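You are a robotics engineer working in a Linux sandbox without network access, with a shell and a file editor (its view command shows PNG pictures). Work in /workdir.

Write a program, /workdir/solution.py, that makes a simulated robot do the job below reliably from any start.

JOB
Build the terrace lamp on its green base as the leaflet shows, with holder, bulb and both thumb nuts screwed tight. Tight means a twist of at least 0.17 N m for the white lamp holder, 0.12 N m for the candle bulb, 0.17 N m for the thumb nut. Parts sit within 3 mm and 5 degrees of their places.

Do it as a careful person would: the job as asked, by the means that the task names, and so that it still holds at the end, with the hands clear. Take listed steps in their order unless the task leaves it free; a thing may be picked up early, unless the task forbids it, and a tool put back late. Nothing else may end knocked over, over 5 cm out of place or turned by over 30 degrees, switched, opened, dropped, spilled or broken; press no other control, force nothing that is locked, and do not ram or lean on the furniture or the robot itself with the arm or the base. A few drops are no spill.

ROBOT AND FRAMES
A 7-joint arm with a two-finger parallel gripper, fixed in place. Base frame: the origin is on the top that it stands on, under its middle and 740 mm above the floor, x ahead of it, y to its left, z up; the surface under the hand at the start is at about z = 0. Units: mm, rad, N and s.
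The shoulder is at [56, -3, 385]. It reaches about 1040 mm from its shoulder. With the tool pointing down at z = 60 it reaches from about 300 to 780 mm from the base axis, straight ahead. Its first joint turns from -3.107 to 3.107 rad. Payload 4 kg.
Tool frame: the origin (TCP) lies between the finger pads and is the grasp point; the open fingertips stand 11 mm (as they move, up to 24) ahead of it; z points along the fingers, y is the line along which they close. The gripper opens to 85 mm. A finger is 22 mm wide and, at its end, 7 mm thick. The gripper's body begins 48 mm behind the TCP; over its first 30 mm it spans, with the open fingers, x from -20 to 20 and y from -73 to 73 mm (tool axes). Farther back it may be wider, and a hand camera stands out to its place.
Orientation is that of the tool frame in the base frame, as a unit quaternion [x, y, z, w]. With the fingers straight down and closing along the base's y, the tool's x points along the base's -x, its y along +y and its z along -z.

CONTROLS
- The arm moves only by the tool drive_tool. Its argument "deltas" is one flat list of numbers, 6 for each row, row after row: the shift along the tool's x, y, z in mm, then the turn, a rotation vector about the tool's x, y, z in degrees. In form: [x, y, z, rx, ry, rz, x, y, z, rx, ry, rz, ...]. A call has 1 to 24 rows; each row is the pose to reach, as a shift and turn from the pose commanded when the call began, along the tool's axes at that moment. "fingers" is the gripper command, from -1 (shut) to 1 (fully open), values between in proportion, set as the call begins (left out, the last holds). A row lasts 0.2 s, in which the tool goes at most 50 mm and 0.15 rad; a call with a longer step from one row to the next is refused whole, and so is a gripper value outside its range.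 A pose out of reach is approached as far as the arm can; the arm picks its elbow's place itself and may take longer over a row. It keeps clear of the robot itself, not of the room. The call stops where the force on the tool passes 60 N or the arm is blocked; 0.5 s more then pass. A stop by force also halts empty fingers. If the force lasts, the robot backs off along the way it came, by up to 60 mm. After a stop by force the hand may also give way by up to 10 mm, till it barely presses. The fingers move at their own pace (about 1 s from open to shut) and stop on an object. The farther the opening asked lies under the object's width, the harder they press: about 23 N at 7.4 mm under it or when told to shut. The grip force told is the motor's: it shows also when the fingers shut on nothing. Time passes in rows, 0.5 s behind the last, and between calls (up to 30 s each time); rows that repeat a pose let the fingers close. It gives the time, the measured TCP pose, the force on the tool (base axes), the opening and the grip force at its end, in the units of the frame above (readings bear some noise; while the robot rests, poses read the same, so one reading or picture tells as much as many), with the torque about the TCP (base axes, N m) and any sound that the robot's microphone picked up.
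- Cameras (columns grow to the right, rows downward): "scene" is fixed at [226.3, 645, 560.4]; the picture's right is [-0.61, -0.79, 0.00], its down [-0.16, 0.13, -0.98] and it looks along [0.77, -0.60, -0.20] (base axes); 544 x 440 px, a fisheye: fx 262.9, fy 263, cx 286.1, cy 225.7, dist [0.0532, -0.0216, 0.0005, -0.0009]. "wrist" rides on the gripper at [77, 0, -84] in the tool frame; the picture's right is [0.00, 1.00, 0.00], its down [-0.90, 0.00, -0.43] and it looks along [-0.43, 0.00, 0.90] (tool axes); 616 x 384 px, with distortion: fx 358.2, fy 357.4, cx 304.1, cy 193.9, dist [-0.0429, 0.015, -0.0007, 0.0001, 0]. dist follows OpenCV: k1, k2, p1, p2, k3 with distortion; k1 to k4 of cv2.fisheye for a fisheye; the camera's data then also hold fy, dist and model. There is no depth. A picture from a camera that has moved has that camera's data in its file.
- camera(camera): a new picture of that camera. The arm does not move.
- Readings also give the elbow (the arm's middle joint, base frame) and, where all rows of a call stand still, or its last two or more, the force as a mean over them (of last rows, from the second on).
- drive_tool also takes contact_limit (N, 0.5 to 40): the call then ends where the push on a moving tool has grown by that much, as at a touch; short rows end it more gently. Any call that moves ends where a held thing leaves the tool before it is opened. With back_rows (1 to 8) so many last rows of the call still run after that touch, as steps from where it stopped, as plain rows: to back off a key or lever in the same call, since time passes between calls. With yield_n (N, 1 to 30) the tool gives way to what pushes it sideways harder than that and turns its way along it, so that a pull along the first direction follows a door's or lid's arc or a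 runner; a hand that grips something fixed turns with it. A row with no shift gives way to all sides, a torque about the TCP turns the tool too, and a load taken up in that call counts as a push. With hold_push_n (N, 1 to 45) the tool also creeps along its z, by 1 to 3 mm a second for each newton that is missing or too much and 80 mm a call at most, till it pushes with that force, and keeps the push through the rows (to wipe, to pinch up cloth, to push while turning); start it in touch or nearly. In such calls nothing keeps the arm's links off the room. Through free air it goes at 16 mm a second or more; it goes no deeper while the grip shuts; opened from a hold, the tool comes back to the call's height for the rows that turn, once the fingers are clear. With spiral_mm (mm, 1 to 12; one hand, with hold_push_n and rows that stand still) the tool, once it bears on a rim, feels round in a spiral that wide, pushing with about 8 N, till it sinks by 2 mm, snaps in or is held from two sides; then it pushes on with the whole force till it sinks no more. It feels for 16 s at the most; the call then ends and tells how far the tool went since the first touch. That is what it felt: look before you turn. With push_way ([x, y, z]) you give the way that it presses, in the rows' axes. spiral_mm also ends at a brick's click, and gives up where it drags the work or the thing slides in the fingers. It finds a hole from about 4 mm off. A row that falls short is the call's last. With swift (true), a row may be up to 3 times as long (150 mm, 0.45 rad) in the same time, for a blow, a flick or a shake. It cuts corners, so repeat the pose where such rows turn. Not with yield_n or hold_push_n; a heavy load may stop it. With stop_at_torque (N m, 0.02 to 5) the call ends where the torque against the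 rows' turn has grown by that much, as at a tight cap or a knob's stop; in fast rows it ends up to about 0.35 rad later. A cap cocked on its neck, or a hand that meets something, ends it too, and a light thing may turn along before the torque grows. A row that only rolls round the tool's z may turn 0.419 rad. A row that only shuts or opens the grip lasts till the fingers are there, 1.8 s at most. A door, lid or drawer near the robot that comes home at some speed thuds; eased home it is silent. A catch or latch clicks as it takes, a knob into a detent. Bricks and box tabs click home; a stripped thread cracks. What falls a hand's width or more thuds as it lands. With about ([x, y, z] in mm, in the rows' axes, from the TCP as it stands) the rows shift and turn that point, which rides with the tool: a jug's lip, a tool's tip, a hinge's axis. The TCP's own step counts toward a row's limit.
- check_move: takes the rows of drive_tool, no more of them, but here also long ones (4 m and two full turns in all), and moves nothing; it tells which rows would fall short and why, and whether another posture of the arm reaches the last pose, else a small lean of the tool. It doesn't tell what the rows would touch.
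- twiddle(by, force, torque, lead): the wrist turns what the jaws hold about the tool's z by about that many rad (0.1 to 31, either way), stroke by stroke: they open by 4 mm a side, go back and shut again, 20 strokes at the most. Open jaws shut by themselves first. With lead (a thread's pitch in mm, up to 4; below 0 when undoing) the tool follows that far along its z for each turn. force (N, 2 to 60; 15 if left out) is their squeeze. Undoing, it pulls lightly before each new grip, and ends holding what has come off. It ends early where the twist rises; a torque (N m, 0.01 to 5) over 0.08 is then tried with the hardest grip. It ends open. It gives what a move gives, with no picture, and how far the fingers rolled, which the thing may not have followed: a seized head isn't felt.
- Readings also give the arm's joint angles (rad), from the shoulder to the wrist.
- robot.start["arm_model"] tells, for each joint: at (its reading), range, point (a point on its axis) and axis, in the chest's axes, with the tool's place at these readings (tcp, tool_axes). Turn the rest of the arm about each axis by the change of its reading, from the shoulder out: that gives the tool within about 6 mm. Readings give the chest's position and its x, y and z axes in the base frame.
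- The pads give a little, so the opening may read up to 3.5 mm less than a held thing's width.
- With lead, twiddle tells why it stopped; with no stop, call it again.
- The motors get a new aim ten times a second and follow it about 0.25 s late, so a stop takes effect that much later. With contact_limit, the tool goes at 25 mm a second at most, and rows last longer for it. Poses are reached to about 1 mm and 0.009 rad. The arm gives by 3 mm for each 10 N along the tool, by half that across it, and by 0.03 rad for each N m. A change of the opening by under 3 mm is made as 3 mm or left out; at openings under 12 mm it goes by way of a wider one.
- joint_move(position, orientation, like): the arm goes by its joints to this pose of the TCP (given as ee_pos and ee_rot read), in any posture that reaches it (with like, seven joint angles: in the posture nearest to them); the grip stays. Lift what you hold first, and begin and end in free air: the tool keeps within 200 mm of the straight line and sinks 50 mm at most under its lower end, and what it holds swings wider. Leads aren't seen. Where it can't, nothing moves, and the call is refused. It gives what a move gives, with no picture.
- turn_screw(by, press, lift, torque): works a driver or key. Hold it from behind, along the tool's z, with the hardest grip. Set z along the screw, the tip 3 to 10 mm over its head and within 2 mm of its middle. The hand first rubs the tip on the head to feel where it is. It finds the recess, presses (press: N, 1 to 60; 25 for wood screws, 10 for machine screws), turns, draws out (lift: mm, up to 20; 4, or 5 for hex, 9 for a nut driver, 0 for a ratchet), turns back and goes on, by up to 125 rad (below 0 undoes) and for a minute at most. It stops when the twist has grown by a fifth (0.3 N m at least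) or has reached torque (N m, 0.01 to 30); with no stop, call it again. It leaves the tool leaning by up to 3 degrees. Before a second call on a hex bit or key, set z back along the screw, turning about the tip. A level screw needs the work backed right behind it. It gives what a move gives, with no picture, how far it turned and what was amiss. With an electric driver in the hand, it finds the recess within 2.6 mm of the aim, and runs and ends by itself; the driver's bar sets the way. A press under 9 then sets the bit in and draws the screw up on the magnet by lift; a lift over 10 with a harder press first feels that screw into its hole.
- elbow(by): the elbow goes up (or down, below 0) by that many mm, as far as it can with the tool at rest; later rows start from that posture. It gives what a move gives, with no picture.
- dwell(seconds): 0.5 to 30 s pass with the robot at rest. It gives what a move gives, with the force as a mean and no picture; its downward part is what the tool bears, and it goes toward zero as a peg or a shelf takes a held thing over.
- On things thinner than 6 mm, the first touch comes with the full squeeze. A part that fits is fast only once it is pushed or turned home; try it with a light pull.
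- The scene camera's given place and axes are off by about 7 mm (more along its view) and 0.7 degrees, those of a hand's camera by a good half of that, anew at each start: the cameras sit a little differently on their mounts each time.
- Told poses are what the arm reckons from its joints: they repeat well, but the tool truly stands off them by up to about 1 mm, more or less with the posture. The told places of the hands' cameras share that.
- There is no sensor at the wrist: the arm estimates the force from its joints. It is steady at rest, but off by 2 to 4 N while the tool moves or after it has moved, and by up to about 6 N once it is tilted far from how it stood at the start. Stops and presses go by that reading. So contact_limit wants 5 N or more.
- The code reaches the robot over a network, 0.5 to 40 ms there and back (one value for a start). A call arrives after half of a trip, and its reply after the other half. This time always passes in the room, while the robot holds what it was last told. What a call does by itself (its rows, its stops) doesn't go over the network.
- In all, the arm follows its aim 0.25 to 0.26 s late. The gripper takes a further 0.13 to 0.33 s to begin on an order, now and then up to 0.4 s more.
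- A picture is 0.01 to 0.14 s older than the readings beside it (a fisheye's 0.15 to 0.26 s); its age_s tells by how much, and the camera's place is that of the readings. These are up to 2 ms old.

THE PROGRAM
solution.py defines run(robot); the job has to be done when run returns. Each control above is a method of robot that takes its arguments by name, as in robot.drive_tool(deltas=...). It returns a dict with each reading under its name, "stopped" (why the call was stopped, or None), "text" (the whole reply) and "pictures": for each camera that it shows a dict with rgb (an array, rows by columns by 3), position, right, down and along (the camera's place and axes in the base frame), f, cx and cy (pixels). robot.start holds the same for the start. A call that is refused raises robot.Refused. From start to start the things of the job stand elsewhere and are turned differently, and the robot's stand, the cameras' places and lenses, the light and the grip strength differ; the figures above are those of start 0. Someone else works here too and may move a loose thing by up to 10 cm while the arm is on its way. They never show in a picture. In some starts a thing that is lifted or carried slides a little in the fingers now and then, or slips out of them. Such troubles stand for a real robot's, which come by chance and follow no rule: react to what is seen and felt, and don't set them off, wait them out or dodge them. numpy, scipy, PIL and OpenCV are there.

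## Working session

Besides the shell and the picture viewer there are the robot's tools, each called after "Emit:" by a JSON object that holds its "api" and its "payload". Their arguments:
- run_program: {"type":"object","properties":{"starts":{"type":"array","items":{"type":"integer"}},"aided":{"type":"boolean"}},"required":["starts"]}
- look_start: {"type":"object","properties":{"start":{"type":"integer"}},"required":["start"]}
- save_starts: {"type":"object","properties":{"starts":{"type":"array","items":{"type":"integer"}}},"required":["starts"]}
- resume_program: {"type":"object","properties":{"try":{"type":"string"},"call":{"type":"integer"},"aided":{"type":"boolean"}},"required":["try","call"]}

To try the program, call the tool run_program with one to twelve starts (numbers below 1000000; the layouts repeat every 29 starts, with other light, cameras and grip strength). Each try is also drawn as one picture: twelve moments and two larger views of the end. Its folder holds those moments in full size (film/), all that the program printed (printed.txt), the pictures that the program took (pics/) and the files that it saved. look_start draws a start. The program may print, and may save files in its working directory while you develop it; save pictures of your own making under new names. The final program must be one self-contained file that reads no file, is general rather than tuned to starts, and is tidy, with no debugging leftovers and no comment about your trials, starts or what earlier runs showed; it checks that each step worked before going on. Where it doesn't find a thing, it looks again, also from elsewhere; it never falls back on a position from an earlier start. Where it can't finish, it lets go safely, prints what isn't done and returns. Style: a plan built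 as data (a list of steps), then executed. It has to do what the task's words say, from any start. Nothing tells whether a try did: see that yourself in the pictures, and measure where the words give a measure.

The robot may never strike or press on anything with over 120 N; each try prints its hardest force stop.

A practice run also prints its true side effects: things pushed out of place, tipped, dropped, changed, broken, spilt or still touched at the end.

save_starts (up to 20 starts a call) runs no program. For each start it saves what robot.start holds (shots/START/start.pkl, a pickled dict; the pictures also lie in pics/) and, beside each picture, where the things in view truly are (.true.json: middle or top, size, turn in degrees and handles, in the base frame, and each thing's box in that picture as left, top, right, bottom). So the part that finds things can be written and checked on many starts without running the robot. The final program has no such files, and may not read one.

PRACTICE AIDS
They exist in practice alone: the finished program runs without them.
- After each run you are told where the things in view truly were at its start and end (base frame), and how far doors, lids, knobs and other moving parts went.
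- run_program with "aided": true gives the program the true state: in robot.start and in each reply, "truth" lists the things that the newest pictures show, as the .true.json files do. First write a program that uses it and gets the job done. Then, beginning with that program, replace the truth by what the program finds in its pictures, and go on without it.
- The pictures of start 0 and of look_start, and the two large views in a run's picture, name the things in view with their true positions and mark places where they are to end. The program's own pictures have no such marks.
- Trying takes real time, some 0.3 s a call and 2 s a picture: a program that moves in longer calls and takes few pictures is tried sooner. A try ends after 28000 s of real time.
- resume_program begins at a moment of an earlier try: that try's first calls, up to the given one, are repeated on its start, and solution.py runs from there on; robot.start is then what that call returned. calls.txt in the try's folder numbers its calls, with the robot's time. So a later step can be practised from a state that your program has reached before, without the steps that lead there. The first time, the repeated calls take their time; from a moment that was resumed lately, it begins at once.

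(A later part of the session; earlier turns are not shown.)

View /workdir/tmp/a.png

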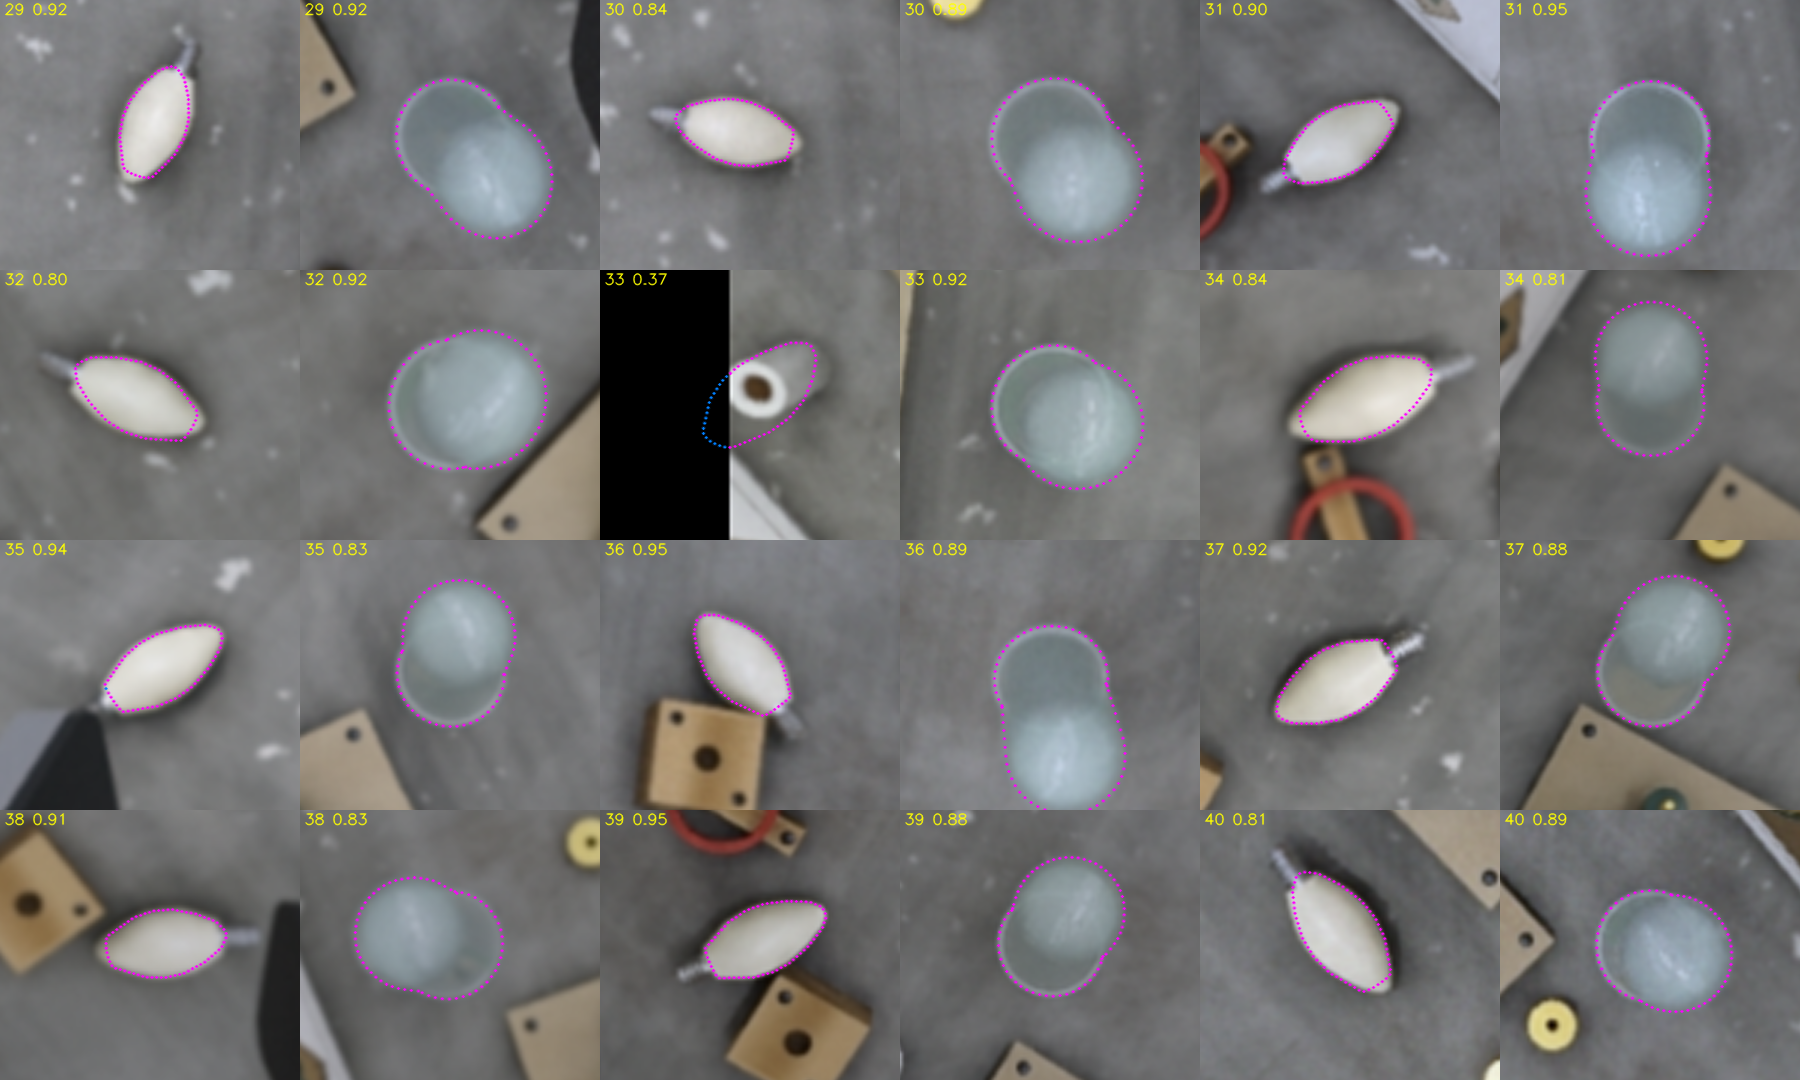

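```bash
cd /workdir; ls tmp tmp/src; cat tmp/src/a_geom.py
```

```text
tmp:
a.png
a1.png
a2.png
all.py
b.png
ba0.py
c.png
dev.py
dev_jm.py
dev_survey.py
geo.py
he0.npy
lay.py
lib0.py
lib1.py
m1.py
m2.py
m3.py
m4.py
m5.py
mk.sh
ov.py
ov_scene_0.png
ov_scene_18.png
ov_scene_27.png
ov_scene_9.png
ov_wrist_0.png
ov_wrist_18.png
ov_wrist_27.png
ov_wrist_9.png
show.py
src
t1.py
t2.py
t3.py
t4.py
t5.py
t6.py
t7.py

tmp/src:
a_geom.py
b_things.py
c_see.py
"""Builds the terrace lamp on its green base.

Lengths are in mm and angles in rad. A pose is a 4 x 4 matrix in the robot's base frame.
Every part has its origin in the middle of its foot and its z along its axis.
"""
from dataclasses import dataclass, field
from itertools import product

import cv2
import numpy as np
from scipy.ndimage import gaussian_filter1d
from scipy.spatial.transform import Rotation

X, Y, Z = 0, 1, 2
rad = np.radians
inv = np.linalg.inv


class Trouble(Exception):
    """Something did not go as it should; the text says what."""


# ---------------------------------------------------------------- geometry

def shift(x=0.0, y=0.0, z=0.0):
    pose = np.eye(4)
    pose[:3, 3] = x, y, z
    return pose


def turn(axis, angle):
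    """The turn about X, Y or Z; an array of angles gives an array of poses."""
    pose = np.tile(np.eye(4), np.shape(angle) + (1, 1))
    a, b = (axis + 1) % 3, (axis + 2) % 3
    pose[..., a, a] = pose[..., b, b] = np.cos(angle)
    pose[..., b, a] = np.sin(angle)
    pose[..., a, b] = -np.sin(angle)
    return pose


def from_vector(vector):
    """The pose of a shift followed by a rotation vector."""
    pose = shift(*vector[:3])
    pose[:3, :3] = Rotation.from_rotvec(vector[3:]).as_matrix()
    return pose


def to_vector(pose):
    return np.r_[pose[:3, 3], Rotation.from_matrix(pose[:3, :3]).as_rotvec()]


def apply(pose, points):
    return points @ np.swapaxes(pose[..., :3, :3], -1, -2) + pose[..., None, :3, 3]


def moved_to(pose, position):
    pose = pose.copy()
    pose[..., :3, 3] = position
    return pose


def wrap(angle):
    return (angle + np.pi) % (2 * np.pi) - np.pi


def bearing(vector):
    return np.arctan2(vector[..., Y], vector[..., X])


def apart(a, b):
    return float(np.linalg.norm(a[:3, 3] - b[:3, 3]))


def slant(pose):
    """The angle between a pose's z and the vertical."""
    return float(np.arccos(np.clip(pose[Z, Z], -1, 1)))


def pointing(heading, lean):
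    """A hand that points down, its camera toward `heading`, its fingers swung that way by `lean`."""
    return turn(Z, heading) @ turn(Y, -lean) @ turn(X, np.pi)


def box_points(xs, ys, zs, spacing=1e9):
    """A grid of points through a box; its corners alone if no spacing is given."""
    axes = [np.linspace(a, b, int(np.ceil(abs(b - a) / spacing)) + 1) for a, b in (xs, ys, zs)]
    return np.array(list(product(*axes)))


def lathe(*profile, x=0.0, y=0.0, count=48):
    """Points on circles about an upright axis, from (height, radius) pairs."""
    angle = np.linspace(0, 2 * np.pi, count, endpoint=False)
    return np.concatenate([np.c_[x + r * np.cos(angle), y + r * np.sin(angle), np.full(count, h)]
                           for h, r in profile])


@dataclass(frozen=True)
class Solid:
    """An upright prism for keeping clear of: a rectangle of half sides `half`, grown by `radius`."""
    low: float
    high: float
    radius: float = 0.0
    half: tuple = (0.0, 0.0)
    centre: tuple = (0.0, 0.0)
    lean: float = 0.0       # tips it toward y

    def distance(self, points):
        if self.lean:
            points = apply(turn(X, self.lean), points)
        dx = np.abs(points[..., X] - self.centre[X]) - self.half[X]
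        dy = np.abs(points[..., Y] - self.centre[Y]) - self.half[Y]
        side = np.hypot(np.maximum(dx, 0), np.maximum(dy, 0)) + np.minimum(np.maximum(dx, dy), 0) - self.radius
        end = np.maximum(self.low - points[..., Z], points[..., Z] - self.high)
        return np.hypot(np.maximum(side, 0), np.maximum(end, 0)) + np.minimum(np.maximum(side, end), 0)

    def points(self):
        """Points on the surface."""
        heights = np.linspace(self.low, self.high, int((self.high - self.low) / 25) + 2)
        ring = lathe(*[(h, self.radius + 1e-6) for h in heights], count=12)
        ring[:, :2] += np.sign(ring[:, :2]) * self.half + self.centre
        return apply(turn(X, -self.lean), ring)


# ---------------------------------------------------------------- the robot's shape

UPPER_ARM, FOREARM, WRIST_TO_TCP = 420.8, 314.3, 309.5
ELBOW_BEND = (0.30, 2.47)       # the range of joint 4 that leaves room for small moves
CAMERA = shift(77, 0, -85) @ turn(Y, rad(-25.4)) @ turn(Z, np.pi / 2)
FULL_OPENING = 85.0


def fingertip(opening):
    """How far the fingertips stand ahead of the TCP; they swing on 57 mm links."""
    return np.sqrt(57.15 ** 2 - (opening / 2 - 5) ** 2) - 32.7


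def finger_boxes(opening):
    """The boxes that make up both fingers, each with the room to leave round it."""
    y, z = opening / 2, fingertip(opening)
    finger = [((-11, 11), (y, y + 7), (z - 37, z), 2.0),
              ((-9, 9), (y + 7, y + 14.5), (z - 37, z - 8), 2.0),
              ((-19, 19), (y + 3, y + 22), (z - 50, z - 37), 4.0),
              ((-12, 12), (y + 20, y + 32), (-50, z - 45), 4.0)]
    return [(xs, (side * ys[0], side * ys[1]), zs, room) for side in (1, -1) for xs, ys, zs, room in finger]


def hand_points(opening):
    """Points all over the hand in the tool frame, and the room to leave round each."""
    body = [((-20, 20), (-70, 70), (-90, -50), 6.0),
            ((-58, -33), (-20, 20), (-122, -85), 8.0),
            ((65, 100), (-15, 15), (-120, -83), 8.0),
            ((37, 80), (-45, 45), (-165, -145), 10.0)]
    groups = [(box_points(*box[:3], spacing=11), box[3]) for box in finger_boxes(opening)]
    groups += [(box_points(*box[:3], spacing=20), box[3]) for box in body]
    groups.append((np.outer(np.arange(-120, -WRIST_TO_TCP - 20, -32), (0, 0, 1)), 56.0))
    return (np.concatenate([points for points, _ in groups]),
            np.concatenate([np.full(len(points), room) for points, room in groups]))


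class Kinematics:
    """The arm as a planar chain with a spherical wrist."""

    def __init__(self, start):
        model = start['arm_model']
        points = np.array(model['point']) @ np.array(start['chest axes']) + start['chest position']
        self.shoulder = np.r_[points[0, :2], points[1, Z]]
        self.limits = np.array(model['range'])

    def forward(self, joints):
        """The poses of the tool and the places of the wrist and the elbow."""
        q = np.moveaxis(np.asarray(joints), -1, 0)
        elbow = shift(*self.shoulder) @ turn(Z, q[0]) @ turn(Y, q[1]) @ shift(z=UPPER_ARM)
        wrist = elbow @ turn(Z, -q[2]) @ turn(Y, q[3]) @ shift(z=FOREARM)
        tool = wrist @ turn(Z, -q[4]) @ turn(Y, q[5]) @ shift(z=WRIST_TO_TCP) @ turn(Z, np.pi - q[6])
        return tool, wrist[..., :3, 3], elbow[..., :3, 3]

    def wrist_of(self, tool):
        """The wrist's place, seen from the shoulder."""
        return tool[..., :3, 3] - WRIST_TO_TCP * tool[..., :3, Z] - self.shoulder

    def inverse(self, tool):
        """The joint angles with the elbow up, and whether they are well inside their ranges."""
        wrist = self.wrist_of(tool)
        out, up = np.hypot(wrist[..., X], wrist[..., Y]), wrist[..., Z]
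        cosine = (out ** 2 + up ** 2 - UPPER_ARM ** 2 - FOREARM ** 2) / (2 * UPPER_ARM * FOREARM)
        q1, q4 = bearing(wrist), np.arccos(np.clip(cosine, -1, 1))
        q2 = np.arctan2(out, up) - np.arctan2(FOREARM * np.sin(q4), UPPER_ARM + FOREARM * np.cos(q4))
        rest = turn(Y, -q2 - q4) @ turn(Z, -q1) @ tool
        side = np.where(rest[..., X, Z] < 0, -1.0, 1.0)
        q5 = -bearing(rest[..., :3, Z] * side[..., None])
        q6 = side * np.arccos(np.clip(rest[..., Z, Z], -1, 1))
        q7 = wrap(np.pi - bearing((turn(Y, -q6) @ turn(Z, q5) @ rest)[..., :3, X]))
        joints = np.stack([q1, q2, np.zeros_like(q1), q4, q5, q6, q7], -1)
        inside = ((joints > self.limits[:, 0] + 0.05) & (joints < self.limits[:, 1] - 0.05)).all(-1)
        return joints, inside & (q4 > ELBOW_BEND[0]) & (q4 < ELBOW_BEND[1]) & (out > 150)

    def raised(self, tool, height):
        """The pose lifted by `height`, and drawn toward the robot if it would be out of reach."""
        tool = shift(z=height) @ tool
        wrist = self.wrist_of(tool)
        out = np.hypot(wrist[X], wrist[Y])
        excess = out - np.sqrt(max((UPPER_ARM + FOREARM - 25) ** 2 - wrist[Z] ** 2, 0))
        return shift(*(-max(excess, 0) * wrist[:2] / out)) @ tool
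```

```bash
cd /workdir; cat tmp/src/b_things.py
```

```text
# ---------------------------------------------------------------- what the things look like

# Weights of red, green and blue by which a material exceeds its surroundings by 1 or more,
# in a picture whose table is (1, 1, 1).
WHITE = np.array([1.0, 1.0, 1.0])
BRASS = np.array([2.0, 1.2, -2.2])
CREAM = np.array([1.6, 1.4, -0.8])
RED = np.array([3.0, -3.0, 0.0])
GREEN = np.array([-2.5, 0.5, 0.0])
GLASS = np.array([-5.0, 4.0, 4.0])
WOOD = np.array([4.0, 0.5, -3.0])
BLUE = np.array([-0.5, 0.0, 2.5])


@dataclass(frozen=True, eq=False)
class Patch:
    """A convex piece of a thing whose outline shows. It covers the patches listed before it."""
    points: np.ndarray
    colour: np.ndarray
    samples: int
    hole: bool = False      # it covers nothing
    merges: bool = False    # no border shows between it and the patch before


def disc(height, radius, colour, samples, x=0.0, y=0.0, **flags):
    return Patch(lathe((height, radius), x=x, y=y), colour, samples, **flags)


def plate(height, half_x, half_y, colour, samples):
    return Patch(box_points((-half_x, half_x), (-half_y, half_y), (height, height)), colour, samples)


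@dataclass(frozen=True, eq=False)
class Kind:
    """A kind of thing: how it looks, what room it takes and how it lies on the table."""
    name: str
    patches: list
    solids: list
    blob: tuple = None                  # its colour, radius and middle height, seen from afar
    period: float = 0.0                 # the turn about its axis after which it is the same; 0 if round
    rests: tuple = (np.eye(4),)

    @property
    def hull(self):
        return np.concatenate([solid.points() for solid in self.solids])


STUDS = (-66.0, 66.0)

BASE = Kind(
    'green base',
    [plate(12, 100, 65, WOOD, 28),
     *[disc(12.5, 4, -WOOD, 4, x, y, hole=True) for x in (-89, 89) for y in (-54, 54)],
     Patch(lathe((12, 47), (17, 47), (36, 41)), GREEN, 20),
     *[Patch(lathe((12, 11), (46, 11), x=x), GREEN, 6) for x in STUDS],
     *[Patch(lathe((46, 3), (59, 3), (60, 2.2), x=x), BRASS, 4) for x in STUDS],
     Patch(lathe((38, 4.2), (43.7, 4.2)), BRASS, 4)],
    [Solid(0, 13, half=(100, 65)), Solid(0, 36, 47), Solid(0, 48, 22.5), Solid(0, 36, half=(11, 62)),
     Solid(0, 36, 8, half=(66, 0)), *[Solid(0, 46, 11, centre=(x, 0)) for x in STUDS],
     *[Solid(0, 60, 3, centre=(x, 0)) for x in STUDS]],
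    (GREEN + (0, 2, 0), 45, 36), np.pi)

LEAFLET = Kind(
    'leaflet',
    [Patch(np.array([(x, y, z) for x in (-210, 210) for y, z in ((0, 1), (152, 263))]), WHITE, 60)],
    [Solid(0, 305, half=(211, 20), centre=(0, 19), lean=rad(30)), Solid(0, 120, half=(211, 60), centre=(0, 135))])

BLOCK = Kind(
    'wooden block',
    [plate(24, 28, 28, WOOD, 24), disc(24, 7.5, -WOOD, 6, hole=True)],
    [Solid(0, 24, half=(28, 28))], (WOOD, 30, 24), np.pi / 2)

BATTEN = Kind(
    'batten',
    [plate(12, 45, 8, WOOD, 24), *[disc(12.5, 4, -WOOD, 4, x, hole=True) for x in (-39, 39)]],
    [Solid(0, 12, half=(46, 8))], None, np.pi)

HOLDER = Kind(
    'white lamp holder',
    [Patch(lathe((0, 15), (31, 15)), WHITE, 6), disc(31, 15, WHITE, 20), disc(31, 7, -BLUE, 12, hole=True)],
    [Solid(0, 31, 15)], (WHITE, 15, 31))

BULB = Kind(
    'candle bulb',
    [Patch(lathe((20.5, 8.5), (36.5, 15.7), (47, 17.5), (57, 16.8), (69, 13), (79.5, 7.5), (84, 2.5)), CREAM, 32)],
    [Solid(0, 25, 8), Solid(25, 70, 17.5), Solid(70, 84, 11)], (CREAM, 22, 18), 0.0,
    (shift(z=18) @ turn(Y, rad(101.5)) @ shift(z=-42),))

GASKET = Kind(
    'red gasket',
    [Patch(lathe((0, 29), (5, 29)), RED, 24), disc(2.5, 23.5, -RED, 20, hole=True)],
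    [Solid(0, 5, 29)], (RED, 40, 15), 0.0, (shift(z=12), np.eye(4)))

LAMP_GLASS = Kind(
    'lamp glass',
    [disc(5, 30, GLASS, 24),
     Patch(lathe((5, 27), *[(88 + 23 * np.sin(a), 27 * np.cos(a)) for a in rad(np.arange(0, 91, 15))]),
           GLASS, 32, merges=True)],
    [Solid(0, 5, 30), Solid(0, 100, 27), Solid(100, 111, 22)], (GLASS, 32, 65))

GUARD = Kind(
    'brass guard',
    [plate(4, 78, 11, BRASS, 40), disc(4, 39, BRASS, 20, merges=True),
     *[disc(4, 3.7, -BRASS, 4, x, hole=True) for x in STUDS],
     disc(4, 27.8, -BRASS, 10, hole=True),
     Patch(lathe((113, 12), (127, 12)), BRASS, 10)],
    [Solid(0, 4, half=(78, 11)), Solid(0, 4, 39), Solid(0, 100, 35), Solid(100, 113, 27), Solid(113, 127, 12)],
    (BRASS, 50, 20), np.pi)

NUT = Kind(
    'thumb nut',
    [Patch(lathe((0, 12.5), (14, 12.5)), BRASS, 8), disc(14, 12.5, BRASS, 18), disc(14, 3, -BRASS, 8, hole=True)],
    [Solid(0, 14, 12.5)], (BRASS, 13, 14))
```

```bash
cd /workdir; cat tmp/src/c_see.py
```

```text
# ---------------------------------------------------------------- seeing

class Camera:
    """The hand's camera: its lens, its colour balance and its place on the hand."""

    def __init__(self, picture, tool):
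        self.focal = np.array([picture['f'], picture.get('fy', picture['f'])])
        self.centre = np.array([picture['cx'], picture['cy']])
        self.distortion = np.array(picture.get('dist', np.zeros(5)), float)
        self.told_mount = inv(tool) @ self.told_pose(picture)
        self.mount = self.told_mount
        self.tints = []

    @staticmethod
    def told_pose(picture):
        axes = np.column_stack([picture['right'], picture['down'], picture['along']])
        return from_vector(np.r_[picture['position'], Rotation.from_matrix(axes).as_rotvec()])

    def pixels(self, points):
        """Where points given in the camera's frame show in a straightened picture."""
        return points[..., :2] / np.maximum(points[..., Z:], 15) * self.focal + self.centre

    def develop(self, picture):
        """The picture without distortion, scaled so that the table is about (1, 1, 1)."""
        matrix = np.diag(np.r_[self.focal, 1])
        matrix[:2, 2] = self.centre
        rgb = cv2.undistort(np.asarray(picture['rgb'], np.float32), matrix, self.distortion)
        middle = np.median(rgb[:len(rgb) * 2 // 3].reshape(-1, 3), axis=0)
        self.tints = [*self.tints, middle / middle.mean()][:7]
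        table = np.median(self.tints, axis=0) * middle.mean()
        return cv2.GaussianBlur(rgb / table.astype(np.float32), (0, 0), 0.6)


class View:
    """A picture, with the hand's pose and opening when it was taken."""

    def __init__(self, camera, picture, opening):
        self.camera, self.opening = camera, opening
        self.rgb = camera.develop(picture)
        self.tool = camera.told_pose(picture) @ inv(camera.told_mount)

    @property
    def pose(self):
        return self.tool @ self.camera.mount

    def pixels(self, points):
        return self.camera.pixels(apply(inv(self.pose), points))

    def point_at(self, pixel, height):
        """The point at that height which shows at the pixel."""
        ray = self.pose[:3, :3] @ np.r_[(pixel - self.camera.centre) / self.camera.focal, 1]
        return self.pose[:3, 3] + ray * (height - self.pose[Z, 3]) / ray[Z]

    def open_to_view(self, hiding=(), fingers=True):
        """A mask of the picture without the fingers and without the given clouds of points."""
        mask = np.zeros(self.rgb.shape[:2], np.uint8)
        boxes = [apply(self.tool, box_points(*box[:3])) for box in finger_boxes(self.opening)]
        for points in [*hiding, *(boxes if fingers else ())]:
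            cv2.fillConvexPoly(mask, cv2.convexHull(self.pixels(points).round().astype(np.int32)), 1)
        return 1 - cv2.dilate(mask, np.ones((5, 5)))


def sample(image, pixels):
    """The image's values at an array of pixels; 0 outside it."""
    grid = pixels.reshape(len(pixels), -1, 2).astype(np.float32)
    values = cv2.remap(image, grid, None, cv2.INTER_LINEAR)
    return values.reshape(pixels.shape[:-1] + image.shape[2:])


class Border:
    """The polygon that a patch makes in a picture, with samples spread along it."""

    def __init__(self, patch, project, density):
        corners = project(patch.points)
        order = cv2.convexHull(corners.astype(np.float32), returnPoints=False)[:, 0]
        order = np.r_[order, order[0]]
        sides = np.diff(corners[order], axis=0)
        lengths = np.linalg.norm(sides, axis=1) + 1e-9
        self.outward = sides[:, ::-1] * (1, -1) / lengths[:, None]
        self.offsets = (self.outward * corners[order[:-1]]).sum(1)
        run, count = np.r_[0, np.cumsum(lengths)], patch.samples * density
        at = (np.arange(count) + 0.5) * run[-1] / count
        self.points = np.stack([np.interp(at, run, values) for values in patch.points[order].T], -1)
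        self.pixels = project(self.points)
        self.normals = self.outward[np.searchsorted(run, at) - 1]

    def holds(self, pixels):
        return (pixels @ self.outward.T - self.offsets).max(1) < -0.5


@dataclass
class Outline:
    """Samples along a thing's borders: points on it, outward normals in the picture, colours."""
    points: np.ndarray
    normals: np.ndarray
    colours: np.ndarray


@dataclass
class Sight:
    """Patches to be matched in the part of a view that `mask` leaves open."""
    view: View
    patches: list
    mask: np.ndarray

    def outline(self, pose, density=1):
        """The outline that the patches have at `pose`, which is in the camera's frame."""
        borders = [Border(patch, lambda points: self.view.camera.pixels(apply(pose, points)), density)
                   for patch in self.patches]
        pieces = []
        for i, (patch, border) in enumerate(zip(self.patches, borders)):
            covers = [borders[i - 1]] if patch.merges else []
            covers += [borders[j] for j in range(i + 1, len(borders)) if not self.patches[j].hole]
            shown = np.ones(len(border.points), bool)
            for cover in covers:
                shown &= ~cover.holds(border.pixels)
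            pieces.append((border.points[shown], border.normals[shown], np.tile(patch.colour, (shown.sum(), 1))))
        return Outline(*map(np.concatenate, zip(*pieces)))

    def contrast(self, pose, shifts, grain):
        """For each shift of `pose`: how well the outline shows, and how much of it is in view."""
        to_camera = inv(self.view.pose)
        outline = self.outline(to_camera @ pose)
        points = apply(to_camera @ pose, outline.points) + (shifts @ to_camera[:3, :3].T)[:, None]
        pixels = self.view.camera.pixels(points)
        across = outline.normals * max(grain * self.view.camera.focal[0] / np.median(points[..., Z]), 1.5)
        step = sample(self.view.rgb, pixels - across) - sample(self.view.rgb, pixels + across)
        seen = sample(self.mask, pixels - across) & sample(self.mask, pixels + across)
        return (np.tanh((step * outline.colours).sum(-1) * 1.5) * seen).mean(1), seen.mean(1)

    def edges(self, pose, reach):
        """The outline at `pose`, the pixels of the edges found near it, and their weights."""
        outline = self.outline(pose, density=4)
        pixels = self.view.camera.pixels(apply(pose, outline.points))
        offsets = np.arange(-reach - 2, reach + 2.1, 0.5)
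        lines = pixels[:, None] + outline.normals[:, None] * offsets[:, None]
        profile = (sample(self.view.rgb, lines) * outline.colours[:, None]).sum(-1)
        fall = -2 * gaussian_filter1d(profile, 1.2, axis=1, order=1, mode='nearest')
        peaks = (fall >= np.roll(fall, 1, 1)) & (fall > np.roll(fall, -1, 1)) & (np.abs(offsets) <= reach)
        merit = np.where(peaks & (sample(self.mask, lines) > 0), fall / (1 + (offsets / reach) ** 2), 0)
        rows, best = np.arange(len(fall)), merit.argmax(1).clip(1, len(offsets) - 2)
        before, top, after = (fall[rows, best + i] for i in (-1, 0, 1))
        offset = offsets[best] + 0.25 * np.clip((after - before) / np.maximum(2 * top - before - after, 1e-6), -1, 1)
        weights = np.clip(merit.max(1) * 5 - 0.2, 0, 1)
        return outline, pixels + outline.normals * offset[:, None], weights


def middle_of(patches, pose):
    """The shift to the middle of the patches."""
    return shift(*apply(pose, np.concatenate([patch.points for patch in patches])).mean(0))


def score(sights, pose, shifts=np.zeros((1, 3)), grain=2.5):
    """Near 1 where the whole outline shows as it should, near 0 where nothing of it does."""
    shown, seen = np.sum([sight.contrast(pose, shifts, grain) for sight in sights], axis=0)
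    return shown / (0.7 * seen + 0.3 * np.maximum(seen, 1))


def search(sights, guess, radius, turns=(0.0,), grain=2.5):
    """The best of the poses got by turning `guess` about the vertical and sliding it, and its score."""
    steps = np.arange(-int(radius / grain), int(radius / grain) + 1) * grain
    shifts = np.array([(x, y, 0) for x in steps for y in steps if np.hypot(x, y) <= radius])
    pivot, found = middle_of(sights[0].patches, guess), []
    for angle in turns:
        pose = pivot @ turn(Z, angle) @ inv(pivot) @ guess
        scores = score(sights, pose, shifts, grain)
        found.append((shift(*shifts[scores.argmax()]) @ pose, scores.max()))
    return max(found, key=lambda item: item[1])


def align(sights, placing, spread, reaches):
    """The numbers, of prior deviations `spread`, for which the sights' outlines lie on edges.

    `placing` turns the numbers into a pose in the camera's frame for each sight."""
    spread = np.asarray(spread, float)
    numbers = np.zeros(len(spread))

    def misses(values):
        return np.concatenate([((sight.view.camera.pixels(apply(pose, outline.points)) - found)
                                * outline.normals).sum(1)
                               for sight, pose, (outline, found, _) in zip(sights, placing(values * spread), marks)])

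    for reach in reaches:
        marks = [sight.edges(pose, reach) for sight, pose in zip(sights, placing(numbers * spread))]
        weights = np.concatenate([mark[2] for mark in marks])
        miss = misses(numbers)
        slopes = np.stack([(misses(numbers + step) - miss) / 1e-3 for step in np.eye(len(spread)) * 1e-3], 1)
        change = np.zeros(len(spread))
        for tolerance in np.geomspace(reach, reach / 5, 6):
            trust = 0.25 * weights / (1 + ((miss + slopes @ change) / tolerance) ** 2) ** 2
            change = -np.linalg.solve(slopes.T * trust @ slopes + np.eye(len(spread)), slopes.T * trust @ miss + numbers)
        numbers += change
    return numbers * spread


def fit(sights, guess, spread, reaches=(5, 3, 2, 2)):
    """The pose near `guess` that fits the edges; `spread` is along and about the base's axes."""
    def pose_for(numbers):
        return pivot @ from_vector(numbers) @ inv(pivot) @ guess

    pivot, cameras = middle_of(sights[0].patches, guess), [inv(sight.view.pose) for sight in sights]
    return pose_for(align(sights, lambda numbers: [camera @ pose_for(numbers) for camera in cameras], spread, reaches))


def blobs(sight, kind, count):
    """The places in a view that most look like a thing of that kind from afar."""
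    colour, radius, height = kind.blob
    view = sight.view
    size = 0.6 * radius * view.camera.focal[0] / (view.pose[Z, 3] - height)
    level, mask = (view.rgb @ colour).astype(np.float32), sight.mask.astype(np.float32)
    near, far = (cv2.GaussianBlur(level * mask, (0, 0), s) / (cv2.GaussianBlur(mask, (0, 0), s) + 1e-3)
                 for s in (size, 2 * size))
    response = (near - far) * mask
    rows, columns = np.nonzero((response >= cv2.dilate(response, np.ones((9, 9)))) & (response > 0.01))
    return [view.point_at(np.array([columns[i], rows[i]]), height)
            for i in np.argsort(-response[rows, columns])[:count]]


def finger_patches(opening, rounding=5.0, dz=-0.3, dy=0.0, pad=2.0, back=7.0, length=37.5):
    """The dark pads and the light sides of the plates behind them, in the tool frame."""
    y, z = opening / 2 + dy, fingertip(opening) + dz
    corner = [(11 - rounding + rounding * np.cos(a), z - rounding + rounding * np.sin(a)) for a in rad([0, 22, 45, 68, 90])]
    face = [(side * x, height) for x, height in [(11, z - length), *corner] for side in (1, -1)]
    return [patch for side in (1, -1) for patch in (
        Patch(box_points((11, 11), (side * (y + pad), side * (y + back)), (z - length, z - rounding)), WHITE, 10),
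        Patch(np.array([(x, side * (y + depth), height) for x, height in face for depth in (0, pad)]), -WHITE, 12))]


def calibrate(camera, base_sights, finger_sights, base):
    """Puts the camera's place on the hand right, by the base and the fingers; gives the base's pose."""
    def placing(numbers):
        to_camera = inv(camera.mount @ from_vector(numbers[:6]))
        return ([to_camera @ inv(sight.view.tool) @ base @ from_vector(numbers[6:]) for sight in base_sights]
                + [to_camera] * len(finger_sights))

    spread = [4, 4, 5, 0.012, 0.012, 0.012, 8, 8, 0.3, 0.001, 0.001, 0.02]
    numbers = align(base_sights + finger_sights, placing, spread, (24, 14, 8, 5, 3, 2, 2))
    camera.mount = camera.mount @ from_vector(numbers[:6])
    return base @ from_vector(numbers[6:])
```

```bash
cd /workdir; cat tmp/dev.py; echo ------; cat tmp/t4.py; echo ------; cat tmp/t6.py; echo ------; cat tmp/lay.py; echo -----; cat tmp/dev_survey.py; echo ----; cat tmp/mk.sh; cat tmp/show.py
```

```text
"""development helpers: load the modules as one namespace, load saved pictures, draw overlays"""
import sys, glob, json, os, time, re
sys.path[:0]=['/workdir/tmp']
import geo
from lay import layout
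SRC=sorted(glob.glob('/workdir/tmp/src/*.py'))
exec(compile(''.join(open(f).read() for f in SRC),'/workdir/tmp/all.py','exec'))
open('/workdir/tmp/all.py','w').write(''.join(open(f).read() for f in SRC))
np.set_printoptions(precision=2,suppress=True,linewidth=200)
def load_run(d,opening=85.1):
    fs=sorted(glob.glob(d+'/pics/*wrist.png')); ps=[geo.load(f) for f in fs]
    told=Camera.told_pose(ps[0]); R=turn(Y,np.pi)
    tool=moved_to(R,told[:3,3]-R[:3,:3]@[76.7,0,-85.4])
    cam=Camera(ps[0],tool)
    return cam,[View(cam,p,opening) for p in ps[1:]],fs[1:]
def draw(view,items,centre=None,half=(60,45),k=3,label=''):
    im=np.clip(view.rgb[:,:,::-1]*115,0,255).astype(np.uint8)
    if centre is None: o=np.zeros(2); size=(int(616*k),int(384*k))
    else: o=view.pixels(np.array([centre]))[0]-half; size=(int(2*half[0]*k),int(2*half[1]*k))
    im=cv2.warpAffine(im,np.array([[k,0,-o[0]*k],[0,k,-o[1]*k]],float),size,flags=cv2.INTER_CUBIC)
    for patches,pose,*mask in items:
        s=Sight(view,patches,mask[0] if mask else view.open_to_view()); ol=s.outline(inv(view.pose)@pose,2)
        px=view.pixels(apply(pose,ol.points)); ok=sample(s.mask,px[None])[0]
        for q,v in zip((px-o)*k,ok):
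            if np.abs(q).max()<1e4: cv2.circle(im,(int(q[0]*16),int(q[1]*16)),14,(255,0,255) if v else (255,128,0),-1,cv2.LINE_AA,4)
    cv2.putText(im,label,(4,14),0,.5,(0,255,255),1,cv2.LINE_AA)
    return im
def truth(start,kind): return [t for t in layout(start%29) if t['name']==kind.name]
------
from dev import *
def survey(cam,views,log=print):
    R=[]
    for v in views:
        sg=Sight(v,BASE.patches,v.open_to_view())
        for b in blobs(sg,BASE,3):
            p,sc=search([sg],shift(b[0],b[1],0),30,np.arange(0,np.pi,rad(7.5)),6); R.append((sc,p))
    base=max(R,key=lambda r:r[0])[1]
    S=[Sight(v,BASE.patches,v.open_to_view()) for v in views]
    S=[s for s in S if s.contrast(base,np.zeros((1,3)),3)[1][0]>.4]
    F=[Sight(v,finger_patches(85.1),v.open_to_view(fingers=False)) for v in views[::2]]
    base=calibrate(cam,S,F,base)
    log('base',base[:3,3],np.degrees(bearing(base[:3,0])).round(2),[score([s],base)[0].round(2) for s in S],'fingers',np.array([score([f],f.view.tool,grain=1)[0] for f in F]),to_vector(inv(cam.told_mount)@cam.mount)*[1,1,1,57.3,57.3,57.3])
    L=[Sight(v,LEAFLET.patches,v.open_to_view()) for v in views]
    R=[search(L,base@turn(Z,a)@shift(x,180),100,rad(np.arange(-12,13,3)),10) for a in (0,np.pi) for x in (-150,0,150)]
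    p,sc=max(R,key=lambda r:r[1]); p=fit(L,p,[10,10,1,1e-4,1e-4,.05],(10,6,4,3))
    log('  leaflet',(inv(base)@p)[:3,3],np.degrees(bearing((inv(base)@p)[:3,0])).round(1),np.array([r[1] for r in R]),score(L,p))
    return base,p
if __name__=='__main__':
  ims=[]
  for d in sorted(glob.glob('/workdir/runs/033*')):
    s=int(d.split('start')[1]); cam,views,fs=load_run(d); t=time.time()
    base,leaf=survey(cam,views,lambda *a:print(s,*a))
    tl=truth(s,LEAFLET)
    if tl: print('     true centre in leaflet frame',apply(inv(leaf),np.array([tl[0]['centre']])),tl[0]['yaw'],np.degrees(bearing(leaf[:3,0])).round(1),round(time.time()-t,1))
    v=max(views,key=lambda v:Sight(v,LEAFLET.patches,v.open_to_view()).contrast(leaf,np.zeros((1,3)),3)[1][0])
    ims.append(draw(v,[(LEAFLET.patches,leaf),(BASE.patches,base),(finger_patches(85.1),v.tool,v.open_to_view(fingers=False))],k=1))
  geo.sheet(ims,'/workdir/tmp/a.png',3)
------
from dev import *
from t4 import survey
import pickle
ims=[]
for d in sorted(glob.glob('/workdir/runs/033*')):
    s=int(d.split('start')[1]); cam,views,fs=load_run(d); base,leaf=survey(cam,views,lambda *a:0)
    hide=[apply(base,BASE.hull[BASE.hull[:,2]<14]),apply(leaf,LEAFLET.patches[0].points)]
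    out=[]; t=time.time()
    views=[v for v in views if Sight(v,BASE.patches,v.open_to_view()).contrast(base,np.zeros((1,3)),3)[1][0]>.1]
    for kind in (GUARD,BLOCK,GASKET,HOLDER,NUT,NUT,BULB,LAMP_GLASS):
        S=[Sight(v,kind.patches,v.open_to_view(hide)) for v in views]; R=[]
        for sg in S:
            for b in blobs(sg,kind,2):
                if np.hypot(*(b-base[:3,3])[:2])>520: continue
                per=6.28 if kind is BULB else kind.period; turns=np.arange(0,per+1e-3,rad(6 if kind is GUARD else 12))
                p,sc=search([sg],shift(b[0],b[1])@kind.rests[0],.7*kind.blob[1],turns,2.5 if not per else 3.5)
                if sc>.2:
                    p=fit(S,p,[3,3,.01,1e-4,1e-4,.1 if per else 1e-4],(3,2,2)); R.append((score(S,p)[0],p))
        R.sort(key=lambda r:-r[0]); sc,p=R[0]
        c=apply(p,np.array([[0,0,42. if kind is BULB else 0]]))[0]
        T=truth(s,kind); err=min([np.hypot(*(c-t['centre'])[:2]) for t in T]) if T else -1
        other=[r[0] for r in R if apart(r[1],p)>(50 if kind is BULB else 20)]
        out.append(f"{kind.name.split()[-1][:3]} {sc:.2f}/{max(other+[0]):.2f} e{err:.0f}")
        hide.append(apply(p,kind.hull))
        v=max(S,key=lambda g:score([g],p)[0]).view
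        if kind is BULB:
            pv=middle_of(kind.patches,p); q=pv@turn(Z,np.pi)@inv(pv)@p; q=fit(S,search(S,q,10,[-.2,-.1,0,.1,.2])[0],[3,3,.01,1e-4,1e-4,.1],(3,2,2)); out[-1]+=f' rev {score(S,q)[0]:.2f} dyaw {(np.degrees(bearing(p[:3,2]))-T[0]["yaw"])%360:.0f}'
        if kind in (BULB,LAMP_GLASS): ims.append(draw(v,[(kind.patches,p)],c,(50,45),3,f'{s} {sc:.2f}'))
    print(s,' | '.join(out),round(time.time()-t))
geo.sheet(ims,'/workdir/tmp/a.png',6)
------
import json,glob,pickle,numpy as np,cv2
def layout(s):
    T={}
    for f in sorted(glob.glob(f'/workdir/shots/{s}/pics/*.true.json')):
        for t in json.load(open(f))['things']:
            T[(t['name'],tuple(t['centre']))]=t
    return list(T.values())
if __name__=='__main__':
    ims=[]
    for s in range(29):
        st=pickle.load(open(f'/workdir/shots/{s}/start.pkl','rb')); L=layout(s)
        im=np.full((400,330,3),255,np.uint8); k=.23
        P=lambda p:(int(70+p[0]*k),int(200-p[1]*k))
        for r in (240,725): cv2.circle(im,P((60,0)),int(r*k),(200,200,200),1)
        cv2.circle(im,P((60,0)),10,(0,0,0),-1)
        row=[]
        for t in L:
            n=t['name'];c=t['centre']
            if n=='leaflet':
                b=cv2.boxPoints(((c[0],c[1]),(420,193),t['yaw'])); cv2.polylines(im,[np.array([P(x) for x in b])],True,(90,90,90),1); continue
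            col={'red':(0,0,255),'lam':(255,200,0),'bra':(0,160,200),'whi':(120,120,120),'can':(255,0,255),'thu':(0,130,0)}[n[:3]]
            cv2.circle(im,P(c),max(2,int(t['size'][1]/2*k)),col,-1)
            if n[:3] in('bra','can'):
                d=np.array([np.cos(np.radians(t['yaw'])),np.sin(np.radians(t['yaw']))])*(78 if n[0]=='b' else 42); cv2.line(im,P(c[:2]-d),P(c[:2]+d),col,2)
            row.append(f"{n.split()[-1][:3]}{np.hypot(c[0]-60,c[1]):.0f}/{np.degrees(np.arctan2(c[1],c[0]-60)):.0f}")
        cv2.drawMarker(im,P(st['ee_pos']),(0,0,0),cv2.MARKER_CROSS,10)
        sc=st['pictures']['scene']['position']; cv2.drawMarker(im,P(sc),(255,0,0),cv2.MARKER_DIAMOND,10)
        cv2.putText(im,str(s),(5,20),0,.7,(0,0,0),2); cv2.rectangle(im,(0,0),(329,399),(0,0,0),1); ims.append(im)
        print(s,np.round(st['ee_pos']),np.round(sc),' '.join(row))
    ims.append(ims[0]*0)
    cv2.imwrite('/workdir/tmp/a.png',np.vstack([np.hstack(ims[i:i+6]) for i in range(0,30,6)]))
-----


def run(robot):
    kin = Kinematics(robot.start)
    az = bearing(np.array(robot.start['ee_pos']) - kin.shoulder)
    o = robot.drive_tool(deltas=[0, 0, -45, 0, 0, 0, 0, 0, -90, 0, 0, 0, 0, 0, -120, 0, 0, 0])
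    leans = [33, 12]
    for a in np.unique(np.clip(az + rad([-70, -35, 0, 35, 70]), rad(-125), rad(70))):
        for lean in leans:
            q = np.array([a, .12, 0, 1.65, 0, np.pi - 1.77 - rad(lean), 0])
            g = kin.forward(q)[0]
            try:
                robot.joint_move(position=g[:3, 3].tolist(), orientation=Rotation.from_matrix(g[:3, :3]).as_quat().tolist(), like=q.tolist())
                robot.camera(camera='wrist')
            except robot.Refused:
                print('refused', q)
        leans.reverse()
----
cat tmp/lib1.py > solution.py; cat >> solution.py <<EE

def gt(a):
    o=a.r.camera(camera='wrist')
    t=[t for t in o['truth'] if 'gasket' in t['name']]
    if t: t=t[0]; print('   ring',t['centre'],t['tilt'],t['foot_top_z']); return np.array(t['centre'])
    print('   not seen')
def run(robot):
    a=Arm(robot); off=np.array([-26.1,10.6,16.1])
    B=np.array([509.8,-220.1,0]); R=a.R; X=np.array([1.,0,0])
    P=B+[$1]+off
    a.go(P,R,step=6);a.go(P,R,step=6); print('ring at',a.p-off-B,a.o['force'])
    a.grip(12); print(a.p-off-B,a.o['force'],a.o.get('sound')); gt(a)
    a.go(a.p+Z*30-30*X)
EE
import sys,glob; sys.path.insert(0,'/workdir/tmp')
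from geo import *
d=sorted(glob.glob('/workdir/runs/*'))[-1] if len(sys.argv)<2 or sys.argv[1]=='-' else glob.glob('/workdir/runs/'+sys.argv[1]+'*')[0]
f=sorted(glob.glob(d+'/pics/*wrist.png'))
sl=sys.argv[2] if len(sys.argv)>2 else '-9:'
f=eval('f['+sl+']'); print(d,len(f)); sheet(f,'/workdir/tmp/a.png',3)
```

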